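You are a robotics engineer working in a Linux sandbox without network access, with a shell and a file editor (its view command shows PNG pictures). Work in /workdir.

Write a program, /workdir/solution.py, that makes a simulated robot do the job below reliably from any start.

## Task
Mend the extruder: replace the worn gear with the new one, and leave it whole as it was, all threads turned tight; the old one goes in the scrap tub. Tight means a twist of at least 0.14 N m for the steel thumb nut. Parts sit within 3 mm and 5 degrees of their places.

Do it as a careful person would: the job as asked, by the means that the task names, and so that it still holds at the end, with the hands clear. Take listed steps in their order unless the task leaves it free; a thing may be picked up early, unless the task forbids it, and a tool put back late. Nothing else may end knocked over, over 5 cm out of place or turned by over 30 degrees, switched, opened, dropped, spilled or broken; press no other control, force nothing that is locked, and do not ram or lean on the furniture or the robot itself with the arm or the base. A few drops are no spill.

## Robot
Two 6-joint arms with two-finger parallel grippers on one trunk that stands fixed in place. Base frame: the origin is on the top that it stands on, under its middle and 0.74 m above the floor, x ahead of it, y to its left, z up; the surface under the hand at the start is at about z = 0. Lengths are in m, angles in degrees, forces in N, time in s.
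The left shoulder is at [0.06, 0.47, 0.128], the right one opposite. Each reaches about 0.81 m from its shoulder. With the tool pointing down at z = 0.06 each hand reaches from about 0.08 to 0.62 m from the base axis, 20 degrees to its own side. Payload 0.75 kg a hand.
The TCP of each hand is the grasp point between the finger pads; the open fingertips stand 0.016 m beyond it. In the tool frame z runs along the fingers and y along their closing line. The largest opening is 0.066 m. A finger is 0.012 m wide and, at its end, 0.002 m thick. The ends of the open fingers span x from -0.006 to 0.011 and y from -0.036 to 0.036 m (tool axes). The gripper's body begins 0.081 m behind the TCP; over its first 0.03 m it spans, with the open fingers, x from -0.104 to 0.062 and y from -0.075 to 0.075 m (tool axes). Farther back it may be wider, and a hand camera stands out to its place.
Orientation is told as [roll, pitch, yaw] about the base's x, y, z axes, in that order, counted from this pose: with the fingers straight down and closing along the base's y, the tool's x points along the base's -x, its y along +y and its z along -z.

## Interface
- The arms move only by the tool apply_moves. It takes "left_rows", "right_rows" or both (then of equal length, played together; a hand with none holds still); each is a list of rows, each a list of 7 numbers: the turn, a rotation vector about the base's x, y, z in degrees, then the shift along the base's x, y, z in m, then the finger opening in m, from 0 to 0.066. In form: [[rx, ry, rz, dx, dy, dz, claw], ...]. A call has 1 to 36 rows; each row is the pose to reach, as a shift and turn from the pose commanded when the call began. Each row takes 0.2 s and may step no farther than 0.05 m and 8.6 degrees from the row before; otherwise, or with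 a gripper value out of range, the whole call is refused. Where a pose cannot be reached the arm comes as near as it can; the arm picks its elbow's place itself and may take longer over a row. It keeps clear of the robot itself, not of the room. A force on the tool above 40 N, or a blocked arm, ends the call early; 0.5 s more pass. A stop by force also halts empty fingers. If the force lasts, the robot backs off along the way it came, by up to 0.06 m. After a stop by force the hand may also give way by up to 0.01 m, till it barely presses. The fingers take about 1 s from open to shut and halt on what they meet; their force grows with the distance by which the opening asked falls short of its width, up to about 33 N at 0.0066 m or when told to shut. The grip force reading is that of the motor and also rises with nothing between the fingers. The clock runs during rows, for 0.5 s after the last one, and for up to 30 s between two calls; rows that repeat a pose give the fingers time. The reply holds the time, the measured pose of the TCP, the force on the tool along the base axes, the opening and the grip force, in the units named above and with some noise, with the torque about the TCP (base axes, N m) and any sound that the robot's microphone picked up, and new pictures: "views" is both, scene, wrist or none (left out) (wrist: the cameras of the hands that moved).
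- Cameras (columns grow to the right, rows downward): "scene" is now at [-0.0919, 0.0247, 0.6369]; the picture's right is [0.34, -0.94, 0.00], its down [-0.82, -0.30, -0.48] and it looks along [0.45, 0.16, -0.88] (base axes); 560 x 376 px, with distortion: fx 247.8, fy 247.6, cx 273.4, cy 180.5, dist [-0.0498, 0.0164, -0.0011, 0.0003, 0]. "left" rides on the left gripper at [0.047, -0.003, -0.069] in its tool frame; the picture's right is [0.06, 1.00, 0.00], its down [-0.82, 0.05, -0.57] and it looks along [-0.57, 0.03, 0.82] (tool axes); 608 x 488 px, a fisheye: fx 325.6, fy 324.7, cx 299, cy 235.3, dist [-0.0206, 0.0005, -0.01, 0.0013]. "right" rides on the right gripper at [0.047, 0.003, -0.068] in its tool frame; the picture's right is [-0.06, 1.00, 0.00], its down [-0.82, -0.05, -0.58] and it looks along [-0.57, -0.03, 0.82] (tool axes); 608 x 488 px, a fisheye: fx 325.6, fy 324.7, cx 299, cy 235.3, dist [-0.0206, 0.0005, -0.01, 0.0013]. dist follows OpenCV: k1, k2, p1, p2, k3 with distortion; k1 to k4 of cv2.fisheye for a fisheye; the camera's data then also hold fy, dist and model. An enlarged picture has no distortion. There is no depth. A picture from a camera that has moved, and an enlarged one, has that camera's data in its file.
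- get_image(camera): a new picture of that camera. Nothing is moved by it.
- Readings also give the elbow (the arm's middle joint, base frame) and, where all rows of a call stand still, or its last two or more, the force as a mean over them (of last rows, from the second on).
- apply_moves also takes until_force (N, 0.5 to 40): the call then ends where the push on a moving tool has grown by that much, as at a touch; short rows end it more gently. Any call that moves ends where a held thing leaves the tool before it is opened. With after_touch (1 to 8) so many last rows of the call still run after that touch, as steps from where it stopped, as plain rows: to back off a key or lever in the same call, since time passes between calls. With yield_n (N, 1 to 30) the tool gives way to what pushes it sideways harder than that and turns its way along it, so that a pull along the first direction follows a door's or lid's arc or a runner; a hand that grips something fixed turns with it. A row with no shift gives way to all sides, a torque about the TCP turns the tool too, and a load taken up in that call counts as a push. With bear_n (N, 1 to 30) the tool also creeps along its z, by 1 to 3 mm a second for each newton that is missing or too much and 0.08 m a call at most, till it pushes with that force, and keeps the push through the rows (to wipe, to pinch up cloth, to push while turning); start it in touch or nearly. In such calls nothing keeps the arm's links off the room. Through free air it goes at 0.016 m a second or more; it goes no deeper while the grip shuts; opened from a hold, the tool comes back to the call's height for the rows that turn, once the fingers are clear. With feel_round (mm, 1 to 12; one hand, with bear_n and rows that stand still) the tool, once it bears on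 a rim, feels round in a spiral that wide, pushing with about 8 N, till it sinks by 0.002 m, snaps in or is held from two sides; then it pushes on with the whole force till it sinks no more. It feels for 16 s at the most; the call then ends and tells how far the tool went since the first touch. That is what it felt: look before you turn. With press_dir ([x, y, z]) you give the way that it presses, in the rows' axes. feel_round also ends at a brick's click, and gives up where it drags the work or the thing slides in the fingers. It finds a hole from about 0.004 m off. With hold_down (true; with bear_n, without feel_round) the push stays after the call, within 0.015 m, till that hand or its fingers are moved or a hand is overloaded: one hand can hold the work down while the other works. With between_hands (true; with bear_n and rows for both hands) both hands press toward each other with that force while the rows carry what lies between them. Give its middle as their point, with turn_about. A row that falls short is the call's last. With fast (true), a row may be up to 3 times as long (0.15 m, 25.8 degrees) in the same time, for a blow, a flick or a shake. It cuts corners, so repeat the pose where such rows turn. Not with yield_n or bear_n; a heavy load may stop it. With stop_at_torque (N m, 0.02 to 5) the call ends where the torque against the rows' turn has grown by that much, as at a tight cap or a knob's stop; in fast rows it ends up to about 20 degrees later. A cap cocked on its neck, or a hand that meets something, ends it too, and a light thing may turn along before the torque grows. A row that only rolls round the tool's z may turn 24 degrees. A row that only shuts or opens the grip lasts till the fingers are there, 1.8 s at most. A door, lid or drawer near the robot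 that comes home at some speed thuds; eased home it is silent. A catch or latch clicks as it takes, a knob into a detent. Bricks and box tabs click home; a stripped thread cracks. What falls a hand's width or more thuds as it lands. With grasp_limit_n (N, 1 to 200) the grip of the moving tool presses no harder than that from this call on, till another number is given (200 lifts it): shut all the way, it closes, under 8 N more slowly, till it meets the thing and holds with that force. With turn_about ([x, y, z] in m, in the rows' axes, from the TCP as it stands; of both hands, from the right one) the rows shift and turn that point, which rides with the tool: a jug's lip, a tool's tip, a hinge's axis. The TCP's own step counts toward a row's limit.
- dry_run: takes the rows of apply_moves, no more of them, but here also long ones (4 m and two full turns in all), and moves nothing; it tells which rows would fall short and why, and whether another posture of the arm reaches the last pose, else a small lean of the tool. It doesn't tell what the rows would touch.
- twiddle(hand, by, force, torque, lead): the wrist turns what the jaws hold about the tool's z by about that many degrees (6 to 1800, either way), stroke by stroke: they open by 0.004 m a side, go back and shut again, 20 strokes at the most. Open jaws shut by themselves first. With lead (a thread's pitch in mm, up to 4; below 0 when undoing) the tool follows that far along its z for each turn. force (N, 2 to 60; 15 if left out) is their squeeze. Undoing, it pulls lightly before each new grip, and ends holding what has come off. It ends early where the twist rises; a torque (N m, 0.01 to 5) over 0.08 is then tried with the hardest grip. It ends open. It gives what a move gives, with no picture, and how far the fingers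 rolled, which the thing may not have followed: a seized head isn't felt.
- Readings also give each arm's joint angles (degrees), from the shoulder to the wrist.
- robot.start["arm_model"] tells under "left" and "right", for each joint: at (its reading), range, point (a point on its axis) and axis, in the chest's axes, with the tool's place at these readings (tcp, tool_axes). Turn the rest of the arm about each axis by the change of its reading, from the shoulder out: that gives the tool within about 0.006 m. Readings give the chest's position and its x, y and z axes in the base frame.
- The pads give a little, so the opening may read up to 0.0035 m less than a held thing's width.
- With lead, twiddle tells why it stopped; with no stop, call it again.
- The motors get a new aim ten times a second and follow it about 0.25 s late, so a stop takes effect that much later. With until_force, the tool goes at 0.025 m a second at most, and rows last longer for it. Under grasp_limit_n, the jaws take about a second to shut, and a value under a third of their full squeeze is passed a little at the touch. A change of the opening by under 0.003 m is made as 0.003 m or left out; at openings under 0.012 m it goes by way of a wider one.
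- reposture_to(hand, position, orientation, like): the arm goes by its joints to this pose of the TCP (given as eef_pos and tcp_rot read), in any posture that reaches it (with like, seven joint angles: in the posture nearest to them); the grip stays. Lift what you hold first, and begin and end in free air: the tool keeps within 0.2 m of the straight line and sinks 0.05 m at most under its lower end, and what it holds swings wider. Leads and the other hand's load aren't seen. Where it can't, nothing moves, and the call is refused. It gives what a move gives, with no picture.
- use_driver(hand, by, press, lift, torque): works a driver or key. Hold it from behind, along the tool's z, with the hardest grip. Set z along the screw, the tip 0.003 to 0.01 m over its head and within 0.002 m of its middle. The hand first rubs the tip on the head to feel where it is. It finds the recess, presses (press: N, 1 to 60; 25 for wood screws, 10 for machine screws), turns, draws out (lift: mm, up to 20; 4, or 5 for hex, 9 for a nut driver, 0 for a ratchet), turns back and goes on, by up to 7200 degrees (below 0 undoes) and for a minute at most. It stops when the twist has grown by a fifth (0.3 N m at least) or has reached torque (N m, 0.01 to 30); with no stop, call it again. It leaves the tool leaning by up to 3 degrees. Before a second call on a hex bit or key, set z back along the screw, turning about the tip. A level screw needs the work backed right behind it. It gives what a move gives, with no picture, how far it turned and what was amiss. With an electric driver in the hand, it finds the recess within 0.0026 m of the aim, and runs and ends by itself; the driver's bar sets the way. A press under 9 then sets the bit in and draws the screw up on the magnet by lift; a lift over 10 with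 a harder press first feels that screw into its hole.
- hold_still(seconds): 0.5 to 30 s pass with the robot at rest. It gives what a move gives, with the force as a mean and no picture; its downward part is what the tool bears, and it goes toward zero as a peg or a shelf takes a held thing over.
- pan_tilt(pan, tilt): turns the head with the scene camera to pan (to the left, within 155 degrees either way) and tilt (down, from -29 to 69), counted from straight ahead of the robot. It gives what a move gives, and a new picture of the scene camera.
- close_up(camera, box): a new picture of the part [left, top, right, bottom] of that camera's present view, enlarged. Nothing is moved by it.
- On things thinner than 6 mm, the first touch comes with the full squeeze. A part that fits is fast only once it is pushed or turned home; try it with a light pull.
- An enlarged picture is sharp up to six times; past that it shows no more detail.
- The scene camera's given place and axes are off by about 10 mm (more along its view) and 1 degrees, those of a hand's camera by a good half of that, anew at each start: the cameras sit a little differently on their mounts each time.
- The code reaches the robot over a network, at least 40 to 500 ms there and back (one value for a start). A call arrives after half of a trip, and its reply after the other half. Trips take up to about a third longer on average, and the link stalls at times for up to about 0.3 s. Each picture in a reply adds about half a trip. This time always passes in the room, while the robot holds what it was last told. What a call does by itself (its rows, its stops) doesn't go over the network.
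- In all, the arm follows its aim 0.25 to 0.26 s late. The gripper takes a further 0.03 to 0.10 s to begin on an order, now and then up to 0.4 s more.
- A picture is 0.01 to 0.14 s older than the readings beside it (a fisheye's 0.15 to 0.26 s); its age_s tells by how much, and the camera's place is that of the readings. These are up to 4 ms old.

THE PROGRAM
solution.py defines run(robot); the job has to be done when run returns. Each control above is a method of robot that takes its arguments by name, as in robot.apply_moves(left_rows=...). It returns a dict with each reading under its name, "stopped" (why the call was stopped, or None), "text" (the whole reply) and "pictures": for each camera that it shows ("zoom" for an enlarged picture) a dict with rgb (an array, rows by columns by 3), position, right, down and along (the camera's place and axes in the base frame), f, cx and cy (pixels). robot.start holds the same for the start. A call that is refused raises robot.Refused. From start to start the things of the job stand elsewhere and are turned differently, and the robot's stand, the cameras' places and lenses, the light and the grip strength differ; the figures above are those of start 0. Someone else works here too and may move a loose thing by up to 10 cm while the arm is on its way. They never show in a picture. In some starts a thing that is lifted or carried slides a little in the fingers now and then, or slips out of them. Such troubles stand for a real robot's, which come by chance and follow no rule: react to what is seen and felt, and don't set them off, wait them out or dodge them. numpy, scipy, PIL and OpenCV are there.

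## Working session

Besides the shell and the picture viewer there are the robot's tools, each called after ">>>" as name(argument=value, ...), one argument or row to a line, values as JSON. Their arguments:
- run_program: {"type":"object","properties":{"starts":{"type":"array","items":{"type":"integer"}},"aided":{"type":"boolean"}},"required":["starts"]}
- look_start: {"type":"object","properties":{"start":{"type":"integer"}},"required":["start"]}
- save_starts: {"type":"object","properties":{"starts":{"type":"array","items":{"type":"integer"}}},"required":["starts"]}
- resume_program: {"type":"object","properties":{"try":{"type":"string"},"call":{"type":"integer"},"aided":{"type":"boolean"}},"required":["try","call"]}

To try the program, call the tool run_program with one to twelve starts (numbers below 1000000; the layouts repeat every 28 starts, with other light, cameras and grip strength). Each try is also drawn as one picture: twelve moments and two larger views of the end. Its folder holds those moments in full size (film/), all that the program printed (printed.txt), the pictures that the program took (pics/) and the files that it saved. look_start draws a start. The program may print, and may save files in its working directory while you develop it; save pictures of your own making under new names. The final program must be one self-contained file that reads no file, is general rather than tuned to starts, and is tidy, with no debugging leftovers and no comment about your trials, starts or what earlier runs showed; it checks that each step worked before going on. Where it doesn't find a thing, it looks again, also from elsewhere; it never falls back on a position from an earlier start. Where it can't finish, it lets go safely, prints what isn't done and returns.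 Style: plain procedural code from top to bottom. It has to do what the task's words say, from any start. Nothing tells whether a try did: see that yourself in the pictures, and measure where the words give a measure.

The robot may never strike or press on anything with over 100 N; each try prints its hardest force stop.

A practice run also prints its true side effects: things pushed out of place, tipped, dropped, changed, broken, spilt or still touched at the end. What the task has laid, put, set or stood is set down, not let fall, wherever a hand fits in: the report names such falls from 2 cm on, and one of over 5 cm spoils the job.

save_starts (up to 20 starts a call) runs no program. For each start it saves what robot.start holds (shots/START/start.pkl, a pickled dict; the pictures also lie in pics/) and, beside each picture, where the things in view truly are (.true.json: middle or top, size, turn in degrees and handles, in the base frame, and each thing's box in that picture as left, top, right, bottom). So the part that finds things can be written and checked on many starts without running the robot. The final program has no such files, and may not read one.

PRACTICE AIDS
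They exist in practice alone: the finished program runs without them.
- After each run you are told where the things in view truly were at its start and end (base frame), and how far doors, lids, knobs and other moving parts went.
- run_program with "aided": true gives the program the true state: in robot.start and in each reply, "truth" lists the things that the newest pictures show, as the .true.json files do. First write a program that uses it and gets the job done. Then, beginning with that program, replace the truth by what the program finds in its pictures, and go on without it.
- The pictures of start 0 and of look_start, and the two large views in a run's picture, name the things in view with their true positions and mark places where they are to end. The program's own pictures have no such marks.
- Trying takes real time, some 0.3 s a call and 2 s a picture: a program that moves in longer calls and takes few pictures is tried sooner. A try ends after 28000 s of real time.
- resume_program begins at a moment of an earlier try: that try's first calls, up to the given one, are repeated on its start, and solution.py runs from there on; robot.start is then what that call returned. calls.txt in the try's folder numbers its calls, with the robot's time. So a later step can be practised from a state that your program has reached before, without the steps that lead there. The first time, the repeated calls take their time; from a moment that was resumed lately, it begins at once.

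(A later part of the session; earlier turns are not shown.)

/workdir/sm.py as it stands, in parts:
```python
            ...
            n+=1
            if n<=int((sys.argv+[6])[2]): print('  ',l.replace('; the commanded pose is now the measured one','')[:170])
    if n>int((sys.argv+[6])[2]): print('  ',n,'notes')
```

>>> run_program(
  starts=[150,151,152,153,154,155,156,157,158,159],
  aided=true,
)

```text
start 150: the program ran to its end; ended at 1002 s after 746 calls; force stops 0; side effects: ex gear on the floor; picture: runs/040_start150/film.png
truly, at the start (base frame, m): new gear middle [0.011, -0.31, 0.014], turned -83.0 degrees; gear bridge middle [0.095, -0.12, 0.09], turned -90.0 degrees; steel thumb nut middle [0.095, -0.066, 0.101], turned -90.0 degrees; steel thumb nut middle [0.095, -0.174, 0.101], turned -90.0 degrees; worn gear middle [0.095, -0.128, 0.062], turned -90.0 degrees; scrap tub top [0.095, 0.15, 0.004], turned -90.0 degrees; leaflet middle [0.242, -0.138, 0.142], turned -89.0 degrees; gear holder middle [0.105, -0.31, 0.009], turned -90.0 degrees
truly, at the end (base frame, m): gear bearing middle [0.004, -0.238, 0.004], turned -88.0 degrees; gear bridge middle [0.024, -0.15, 0.005], turned -89.0 degrees; steel thumb nut middle [-0.025, -0.187, 0.006], turned -120.0 degrees; steel thumb nut middle [-0.034, -0.229, 0.006], turned -135.0 degrees; worn gear middle [0.095, 0.147, 0.018], turned -90.0 degrees; scrap tub top [0.095, 0.15, 0.004], turned -90.0 degrees; leaflet middle [0.242, -0.138, 0.142], turned -89.0 degrees; gear holder middle [0.105, -0.31, 0.009], turned -90.0 degrees; scrap tub middle [0.095, 0.15, 0.015], turned -90.0 degrees
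Gave up: the new gear was not found.
Not done: mount the new gear.
Not done: mount the bearing.
Not done: mount the bridge.
Not done: screw on the right nut.
Not done: screw on the left nut.

start 151: the program ran to its end; ended at 1293 s after 895 calls; force stops 0; side effects: none; picture: runs/040_start151/film.png
truly, at the start (base frame, m): new gear middle [0.02, -0.279, 0.019], turned -113.0 degrees; gear bridge middle [0.095, -0.12, 0.09], turned -90.0 degrees; steel thumb nut middle [0.095, -0.066, 0.101], turned -90.0 degrees; steel thumb nut middle [0.095, -0.174, 0.101], turned -90.0 degrees; worn gear middle [0.095, -0.128, 0.062], turned -90.0 degrees; scrap tub top [0.095, 0.15, 0.004], turned -90.0 degrees; leaflet middle [0.264, -0.142, 0.142], turned -90.0 degrees; gear holder middle [-0.007, -0.271, 0.009], turned -99.0 degrees
truly, at the end (base frame, m): new gear middle [0.095, -0.128, 0.062], turned -119.0 degrees; gear bridge middle [0.095, -0.12, 0.09], turned -91.0 degrees; steel thumb nut middle [0.036, -0.221, 0.006], turned -69.0 degrees; steel thumb nut middle [0.094, -0.175, 0.108], turned -142.0 degrees; worn gear middle [0.093, 0.148, 0.018], turned -91.0 degrees; scrap tub top [0.095, 0.15, 0.004], turned -90.0 degrees; leaflet middle [0.264, -0.142, 0.142], turned -90.0 degrees; scrap tub middle [0.095, 0.15, 0.015], turned -90.0 degrees; gear holder middle [-0.007, -0.271, 0.009], turned -99.0 degrees
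Gave up: the right nut was not found.
Not done: screw on the right nut.
Not done: screw on the left nut.

start 152: the program ran to its end; ended at 1259 s after 740 calls; force stops 0; side effects: none; picture: runs/040_start152/film.png
truly, at the start (base frame, m): new gear middle [0.106, -0.287, 0.019], turned -9.0 degrees; gear bridge middle [0.095, -0.02, 0.09], turned -90.0 degrees; steel thumb nut middle [0.095, 0.034, 0.101], turned -90.0 degrees; steel thumb nut middle [0.095, -0.074, 0.101], turned -90.0 degrees; worn gear middle [0.095, -0.028, 0.062], turned -90.0 degrees; scrap tub top [0.095, 0.25, 0.004], turned -90.0 degrees; leaflet middle [0.258, 0.028, 0.142], turned -93.0 degrees; gear holder middle [0.11, -0.252, 0.009], turned -61.0 degrees
truly, at the end (base frame, m): new gear middle [0.095, -0.028, 0.062], turned 10.0 degrees; gear bridge middle [0.095, -0.019, 0.09], turned -90.0 degrees; steel thumb nut middle [0.095, 0.034, 0.101], turned -179.0 degrees; steel thumb nut middle [0.095, -0.074, 0.101], turned 44.0 degrees; worn gear middle [0.096, 0.248, 0.018], turned -91.0 degrees; scrap tub top [0.095, 0.25, 0.004], turned -90.0 degrees; scrap tub middle [0.095, 0.25, 0.015], turned -90.0 degrees; gear holder middle [0.11, -0.252, 0.009], turned -61.0 degrees; leaflet middle [0.258, 0.028, 0.142], turned -93.0 degrees
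The gear is replaced and both nuts are tight.

start 153: the program ran to its end; ended at 1157 s after 650 calls; force stops 0; side effects: none; picture: runs/040_start153/film.png
truly, at the start (base frame, m): new gear middle [0.186, -0.373, 0.014], turned 22.0 degrees; gear bridge middle [0.095, -0.12, 0.09], turned -90.0 degrees; steel thumb nut middle [0.095, -0.066, 0.101], turned -90.0 degrees; steel thumb nut middle [0.095, -0.174, 0.101], turned -90.0 degrees; worn gear middle [0.095, -0.128, 0.062], turned -90.0 degrees; scrap tub top [0.095, 0.15, 0.004], turned -90.0 degrees; leaflet middle [0.243, -0.105, 0.142], turned -88.0 degrees; gear holder middle [0.105, -0.31, 0.009], turned -90.0 degrees
truly, at the end (base frame, m): new gear middle [0.095, -0.127, 0.062], turned -9.0 degrees; gear bearing middle [0.095, -0.128, 0.08], turned -81.0 degrees; gear bridge middle [0.095, -0.119, 0.09], turned -90.0 degrees; steel thumb nut middle [0.095, -0.066, 0.101], turned 33.0 degrees; steel thumb nut middle [0.095, -0.174, 0.101], turned -172.0 degrees; worn gear middle [0.089, 0.149, 0.018], turned -90.0 degrees; scrap tub top [0.095, 0.15, 0.004], turned -90.0 degrees; leaflet middle [0.243, -0.105, 0.142], turned -88.0 degrees; gear holder middle [0.105, -0.31, 0.009], turned -90.0 degrees; scrap tub middle [0.095, 0.15, 0.015], turned -90.0 degrees
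The gear is replaced and both nuts are tight.

start 154: the program ran to its end; ended at 1004 s after 765 calls; force stops 0; side effects: ex gear on the floor; picture: runs/040_start154/film.png
truly, at the start (base frame, m): new gear middle [0.118, -0.259, 0.014], turned -112.0 degrees; gear bridge middle [0.095, -0.12, 0.09], turned -90.0 degrees; steel thumb nut middle [0.095, -0.066, 0.101], turned -90.0 degrees; steel thumb nut middle [0.095, -0.174, 0.101], turned -90.0 degrees; worn gear middle [0.095, -0.128, 0.062], turned -90.0 degrees; scrap tub top [0.095, 0.15, 0.004], turned -90.0 degrees; leaflet middle [0.255, -0.099, 0.142], turned -91.0 degrees; gear holder middle [0.105, -0.31, 0.009], turned -90.0 degrees
truly, at the end (base frame, m): gear bearing middle [-0.015, -0.213, 0.004], turned -56.0 degrees; gear bridge middle [0.037, -0.264, 0.005], turned -91.0 degrees; steel thumb nut middle [-0.02, -0.266, 0.006], turned -128.0 degrees; steel thumb nut middle [-0.028, -0.225, 0.006], turned -121.0 degrees; worn gear middle [0.095, 0.148, 0.018], turned -91.0 degrees; scrap tub top [0.095, 0.15, 0.004], turned -90.0 degrees; gear holder middle [0.105, -0.31, 0.009], turned -90.0 degrees; leaflet middle [0.255, -0.099, 0.142], turned -91.0 degrees; scrap tub middle [0.095, 0.15, 0.015], turned -90.0 degrees
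Gave up: the new gear was not found.
Not done: mount the new gear.
Not done: mount the bearing.
Not done: mount the bridge.
Not done: screw on the right nut.
Not done: screw on the left nut.

start 155: the simulator could not run this start; take another

start 156: the program ran to its end; ended at 814 s after 666 calls; force stops 0; side effects: none; picture: runs/040_start156/film.png
truly, at the start (base frame, m): new gear middle [0.092, -0.339, 0.014], turned -177.0 degrees; gear bridge middle [0.095, -0.02, 0.09], turned -90.0 degrees; steel thumb nut middle [0.095, 0.034, 0.101], turned -90.0 degrees; steel thumb nut middle [0.095, -0.074, 0.101], turned -90.0 degrees; worn gear middle [0.095, -0.028, 0.062], turned -90.0 degrees; scrap tub top [0.095, 0.25, 0.004], turned -90.0 degrees
truly, at the end (base frame, m): new gear middle [0.095, -0.028, 0.062], turned -168.0 degrees; gear bearing middle [0.095, -0.027, 0.08], turned -121.0 degrees; gear bridge middle [0.007, -0.364, 0.005], turned -90.0 degrees; steel thumb nut middle [-0.027, -0.183, 0.006], turned -121.0 degrees; steel thumb nut middle [0.053, -0.256, 0.006], turned -155.0 degrees; worn gear middle [0.089, 0.247, 0.018], turned -90.0 degrees; scrap tub top [0.095, 0.25, 0.004], turned -90.0 degrees; scrap tub middle [0.095, 0.25, 0.015], turned -90.0 degrees; gear holder middle [0.105, -0.21, 0.009], turned -90.0 degrees; leaflet middle [0.26, 0.03, 0.142], turned -87.0 degrees
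Gave up: no hand gets there.
Not done: mount the bridge.
Not done: screw on the right nut.
Not done: screw on the left nut.

start 157: the program ran to its end; ended at 1213 s after 773 calls; force stops 0; side effects: none; picture: runs/040_start157/film.png
truly, at the start (base frame, m): new gear middle [0.17, -0.364, 0.014], turned -137.0 degrees; gear bridge middle [0.095, -0.12, 0.09], turned -90.0 degrees; steel thumb nut middle [0.095, -0.066, 0.101], turned -90.0 degrees; steel thumb nut middle [0.095, -0.174, 0.101], turned -90.0 degrees; worn gear middle [0.095, -0.128, 0.062], turned -90.0 degrees; scrap tub top [0.095, 0.15, 0.004], turned -90.0 degrees; leaflet middle [0.252, -0.087, 0.142], turned -94.0 degrees; gear holder middle [0.105, -0.31, 0.009], turned -90.0 degrees
truly, at the end (base frame, m): new gear middle [0.095, -0.128, 0.062], turned 110.0 degrees; gear bridge middle [0.095, -0.119, 0.09], turned -90.0 degrees; steel thumb nut middle [0.095, -0.066, 0.101], turned -177.0 degrees; steel thumb nut middle [0.095, -0.174, 0.101], turned -161.0 degrees; worn gear middle [0.092, 0.146, 0.018], turned -89.0 degrees; scrap tub top [0.095, 0.15, 0.004], turned -90.0 degrees; gear holder middle [0.105, -0.31, 0.009], turned -90.0 degrees; leaflet middle [0.252, -0.087, 0.142], turned -94.0 degrees; scrap tub middle [0.095, 0.15, 0.015], turned -90.0 degrees
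The gear is replaced and both nuts are tight.

start 158: the program ran to its end; ended at 1070 s after 656 calls; force stops 0; side effects: none; picture: runs/040_start158/film.png
truly, at the start (base frame, m): new gear middle [0.089, 0.083, 0.014], turned -140.0 degrees; gear bridge middle [0.095, -0.07, 0.09], turned -90.0 degrees; steel thumb nut middle [0.095, -0.016, 0.101], turned -90.0 degrees; steel thumb nut middle [0.095, -0.124, 0.101], turned -90.0 degrees; worn gear middle [0.095, -0.078, 0.062], turned -90.0 degrees; scrap tub top [0.095, 0.2, 0.004], turned -90.0 degrees
truly, at the end (base frame, m): new gear middle [0.095, -0.077, 0.062], turned -140.0 degrees; gear bridge middle [0.096, -0.07, 0.09], turned -90.0 degrees; steel thumb nut middle [0.095, -0.016, 0.101], turned -163.0 degrees; steel thumb nut middle [0.095, -0.124, 0.101], turned -172.0 degrees; worn gear middle [0.088, 0.198, 0.018], turned -88.0 degrees; scrap tub top [0.095, 0.2, 0.004], turned -90.0 degrees; gear holder middle [0.105, -0.26, 0.009], turned -90.0 degrees; scrap tub middle [0.095, 0.2, 0.015], turned -90.0 degrees; leaflet middle [0.264, -0.071, 0.142], turned -88.0 degrees
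The gear is replaced and both nuts are tight.

start 159: the program ran to its end; ended at 2975 s after 5423 calls; force stops 0; side effects: ex nut is still touched; picture: runs/040_start159/film.png
truly, at the start (base frame, m): new gear middle [-0.002, -0.248, 0.014], turned 159.0 degrees; gear bridge middle [0.095, -0.02, 0.09], turned -90.0 degrees; steel thumb nut middle [0.095, 0.034, 0.101], turned -90.0 degrees; steel thumb nut middle [0.095, -0.074, 0.101], turned -90.0 degrees; worn gear middle [0.095, -0.028, 0.062], turned -90.0 degrees; scrap tub top [0.095, 0.25, 0.004], turned -90.0 degrees
truly, at the end (base frame, m): new gear middle [0.095, -0.028, 0.062], turned 141.0 degrees; gear bridge middle [0.095, -0.02, 0.09], turned -90.0 degrees; steel thumb nut middle [0.153, -0.434, 0.089], turned -136.0 degrees; steel thumb nut middle [0.095, -0.074, 0.101], turned -167.0 degrees; worn gear middle [0.084, 0.246, 0.018], turned -87.0 degrees; scrap tub top [0.095, 0.25, 0.004], turned -90.0 degrees; scrap tub middle [0.095, 0.25, 0.015], turned -90.0 degrees; leaflet middle [0.257, -0.074, 0.142], turned -90.0 degrees; gear holder middle [0.105, -0.21, 0.009], turned -90.0 degrees
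Gave up: no hand gets there.
Not done: screw on the left nut.
```

```bash
cd /workdir; for d in runs/040_start*; do [ -f $d/log.txt ] || continue; echo "== $d"; grep "DROP\|TROUBLE\| search \|CRASH" $d/log.txt | sed 's/the commanded pose is now the measured one//' | awk '{k=$3$4$5$6$7$8$9$10$11; if (k!=p) print; p=k}' | cut -c1-165 | head -14; done
```

```text
== runs/040_start150
11 13 search new gear (5.5 -311.7 -2.1 y0.2 t0.2) (5.1 -310.7 0.0 y0.2 t0.2) T(11 -310 14 y-83.0 t0)
233 371 DROP bearing (90.9 -130.0 81.1 y-0.5 t0.7)
235 373 TROUBLE take_off bearing the held thing left the tool T(95 -128 80 y-88.0 t0)
327 505 TROUBLE mount new gear the new gear is not where it was T(-61 -300 14 y-83.0 t0)
337 516 search new gear (-67.0 -302.0 -2.2 y0.2 t0.1) (-67.1 -300.9 0.0 y0.2 t0.1) T(-61 -300 14 y-83.0 t0)
373 594 DROP new gear (89.9 -132.1 122.6 y-38.0 t0.7)
375 596 TROUBLE mount new gear the held thing left the tool T(-426 -183 -703 y99.0 t104)
439 667 TROUBLE mount new gear the new gear was not found T(-1301 -1788 -716 y63.0 t90)
== runs/040_start151
10 14 search new gear (27.0 -280.8 2.4 y-0.4 t0.3) (27.5 -281.8 0.0 y-0.4 t0.3) T(20 -279 19 y-113.0 t0)
462 784 DROP right nut (99.6 -175.2 122.9 y11.0 t0.7)
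464 786 TROUBLE screw_on right nut the held thing left the tool T(36 -221 6 y-69.0 t0) (94 -175 108 y-142.0 t28)
528 862 TROUBLE screw_on right nut the right nut was not found T(36 -221 6 y-69.0 t0) (94 -175 108 y-142.0 t28)
== runs/040_start152
10 15 search new gear (115.6 -286.9 3.2 y0.1 t0.1) (116.7 -288.3 0.0 y0.1 t0.1) T(106 -287 19 y-9.0 t0)
83 155 DROP right nut (105.1 -74.1 107.1 y-0.2 t0.9)
85 158 TROUBLE take_off right nut the held thing left the tool T(95 34 101 y-90.0 t0) (95 -74 106 y-149.0 t0)
88 161 DROP right nut (105.0 -74.8 122.8 y-0.2 t1.6)
90 164 TROUBLE take_off right nut the held thing left the tool T(95 34 101 y-90.0 t0) (95 -74 106 y-147.0 t0)
149 239 TROUBLE take_off right nut stopped in row 7 (left hand): the held thing left the tool;  T(95 34 101 y-90.0 t0) (95 -74 105 y147.0 t0)
328 530 DROP bridge (105.9 -19.0 87.7 y-0.3 t0.4)
330 533 TROUBLE take_off bridge the held thing left the tool T(95 -20 90 y-90.0 t0)
== runs/040_start153
10 13 search new gear (183.0 -358.7 -0.7 y-0.0 t0.2) (182.7 -358.3 0.0 y-0.0 t0.2) T(186 -373 14 y22.0 t0)
262 484 TROUBLE scrap worn gear the arm fell short T(95 -128 62 y-90.0 t0)
425 758 TROUBLE mount bridge the fingers missed the bridge T(7 -169 5 y-90.0 t0)
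439 782 TROUBLE mount bridge the bridge has been moved T(7 -169 5 y-90.0 t0)
593 1062 DROP left nut (69.5 -102.2 151.8 y17.4 t0.9)
595 1065 TROUBLE screw_on left nut the held thing left the tool T(-10 -128 6 y71.0 t180) (95 -174 101 y-172.0 t0)
605 1075 search left nut (-16.1 -115.1 -4.0 y0.0 t0.4) (-16.7 -114.3 0.0 y0.0 t0.4) T(-10 -128 6 y71.0 t180) (95 -174 101 y-172.0 t0)
630 1130 DROP left nut (88.5 -52.4 112.5 y-30.8 t0.5)
632 1132 TROUBLE screw_on left nut the held thing left the tool T(95 -66 101 y33.0 t180) (95 -174 101 y-172.0 t0)
== runs/040_start154
10 12 search new gear (111.8 -265.8 -1.4 y-0.1 t0.3) (111.3 -265.3 0.0 y-0.1 t0.3) T(118 -259 14 y-112.0 t0)
332 542 DROP new gear (85.3 -137.0 117.0 y32.2 t1.3)
334 545 TROUBLE mount new gear the held thing left the tool T(305 -72 -725 y50.0 t22)
398 613 TROUBLE mount new gear the new gear was not found T(307 -78 -726 y22.0 t0)
== runs/040_start156
10 16 search new gear (80.0 -348.1 -2.1 y0.2 t0.2) (79.4 -347.0 0.0 y0.2 t0.2) T(92 -339 14 y-177.0 t0)
281 479 DROP worn gear (82.0 -34.8 55.5 y0.1 t0.7)
283 481 TROUBLE scrap worn gear the held thing left the tool T(95 -28 62 y-90.0 t0)
419 667 DROP bearing (10.8 -225.2 102.2 y-0.1 t1.0)
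421 669 TROUBLE mount bearing the held thing left the tool T(27 -223 4 y-91.0 t0)
432 679 search bearing (13.4 -231.2 0.3 y0.0 t0.1) (13.5 -231.3 0.0 y0.0 t0.1) T(27 -223 4 y-91.0 t0)
486 780 TROUBLE mount bridge the bridge is not where it was T(7 -364 5 y-90.0 t0)
498 791 search bridge (-5.4 -372.5 -0.6 y-0.4 t0.2) (-5.5 -372.2 0.0 y-0.4 t0.2) T(7 -364 5 y-90.0 t0)
522 791 TROUBLE mount bridge no hand gets there T(7 -364 5 y-90.0 t0)
== runs/040_start157
10 13 search new gear (174.8 -368.9 -0.6 y-0.1 t0.3) (174.6 -368.5 0.0 y-0.1 t0.3) T(170 -364 14 y-137.0 t0)
497 688 DROP bearing (10.7 -243.7 114.8 y-0.9 t1.3)
499 691 TROUBLE mount bearing the held thing left the tool T(9 -246 4 y-98.0 t0)
510 702 search bearing (13.7 -250.6 -0.1 y-0.0 t0.1) (13.6 -250.5 0.0 y-0.0 t0.1) T(9 -246 4 y-98.0 t0)
== runs/040_start158
11 16 search new gear (75.5 88.7 -3.8 y0.1 t0.2) (74.5 88.1 0.0 y0.1 t0.2) T(89 83 14 y-140.0 t0)
372 592 DROP bearing (78.9 -77.4 113.2 y-7.7 t2.2)
374 594 TROUBLE mount bearing the held thing left the tool T(6 -226 4 y-144.0 t0)
388 608 search bearing (-4.0 -223.0 0.3 y-0.0 t0.2) (-4.0 -223.1 0.0 y-0.0 t0.2) T(6 -226 4 y-144.0 t0)
== runs/040_start159
10 17 search new gear (-7.7 -235.8 -2.6 y0.1 t0.3) (-8.1 -234.8 0.0 y0.1 t0.3) T(-2 -248 14 y159.0 t0)
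180 351 DROP left nut (84.7 47.7 135.8 y0.9 t0.9)
182 354 TROUBLE take_off left nut the held thing left the tool T(96 32 108 y-144.0 t32) (88 -279 6 y-152.0 t0)
251 446 TROUBLE take_off left nut the left nut was not found T(96 32 108 y-144.0 t32) (88 -279 6 y-152.0 t0)
450 768 DROP bearing (79.8 -202.9 148.9 y-29.1 t0.9)
452 771 TROUBLE mount bearing the held thing left the tool T(90 -218 9 y-131.0 t0)
463 781 search bearing (84.4 -204.0 2.4 y-0.0 t0.5) (85.1 -204.8 0.0 y-0.0 t0.5) T(90 -218 9 y-131.0 t0)
521 882 DROP bridge (149.4 -315.9 10.2 y0.0 t1.2)
523 885 TROUBLE mount bridge the held thing left the tool T(157 -332 5 y-91.0 t0)
533 898 search bridge (153.9 -316.9 -1.9 y0.3 t0.6) (153.1 -316.0 0.0 y0.3 t0.6) T(157 -332 5 y-91.0 t0)
644 1119 TROUBLE mount bridge the bridge does not go onto its pin T(95 -15 112 y-90.0 t2)
1377 1403 TROUBLE screw_on left nut no hand gets there T(153 -434 89 y-136.0 t49) (95 -74 101 y-167.0 t0)
```

```bash
cd /workdir && wc -l sol.py dev.py && ls runs | tail -15
```

```text
 1344 sol.py
   71 dev.py
 1415 total
038_start146
039_start112
039_start115
039_start142
039_start149
039_start45
040_start150
040_start151
040_start152
040_start153
040_start154
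040_start156
040_start157
040_start158
040_start159
```

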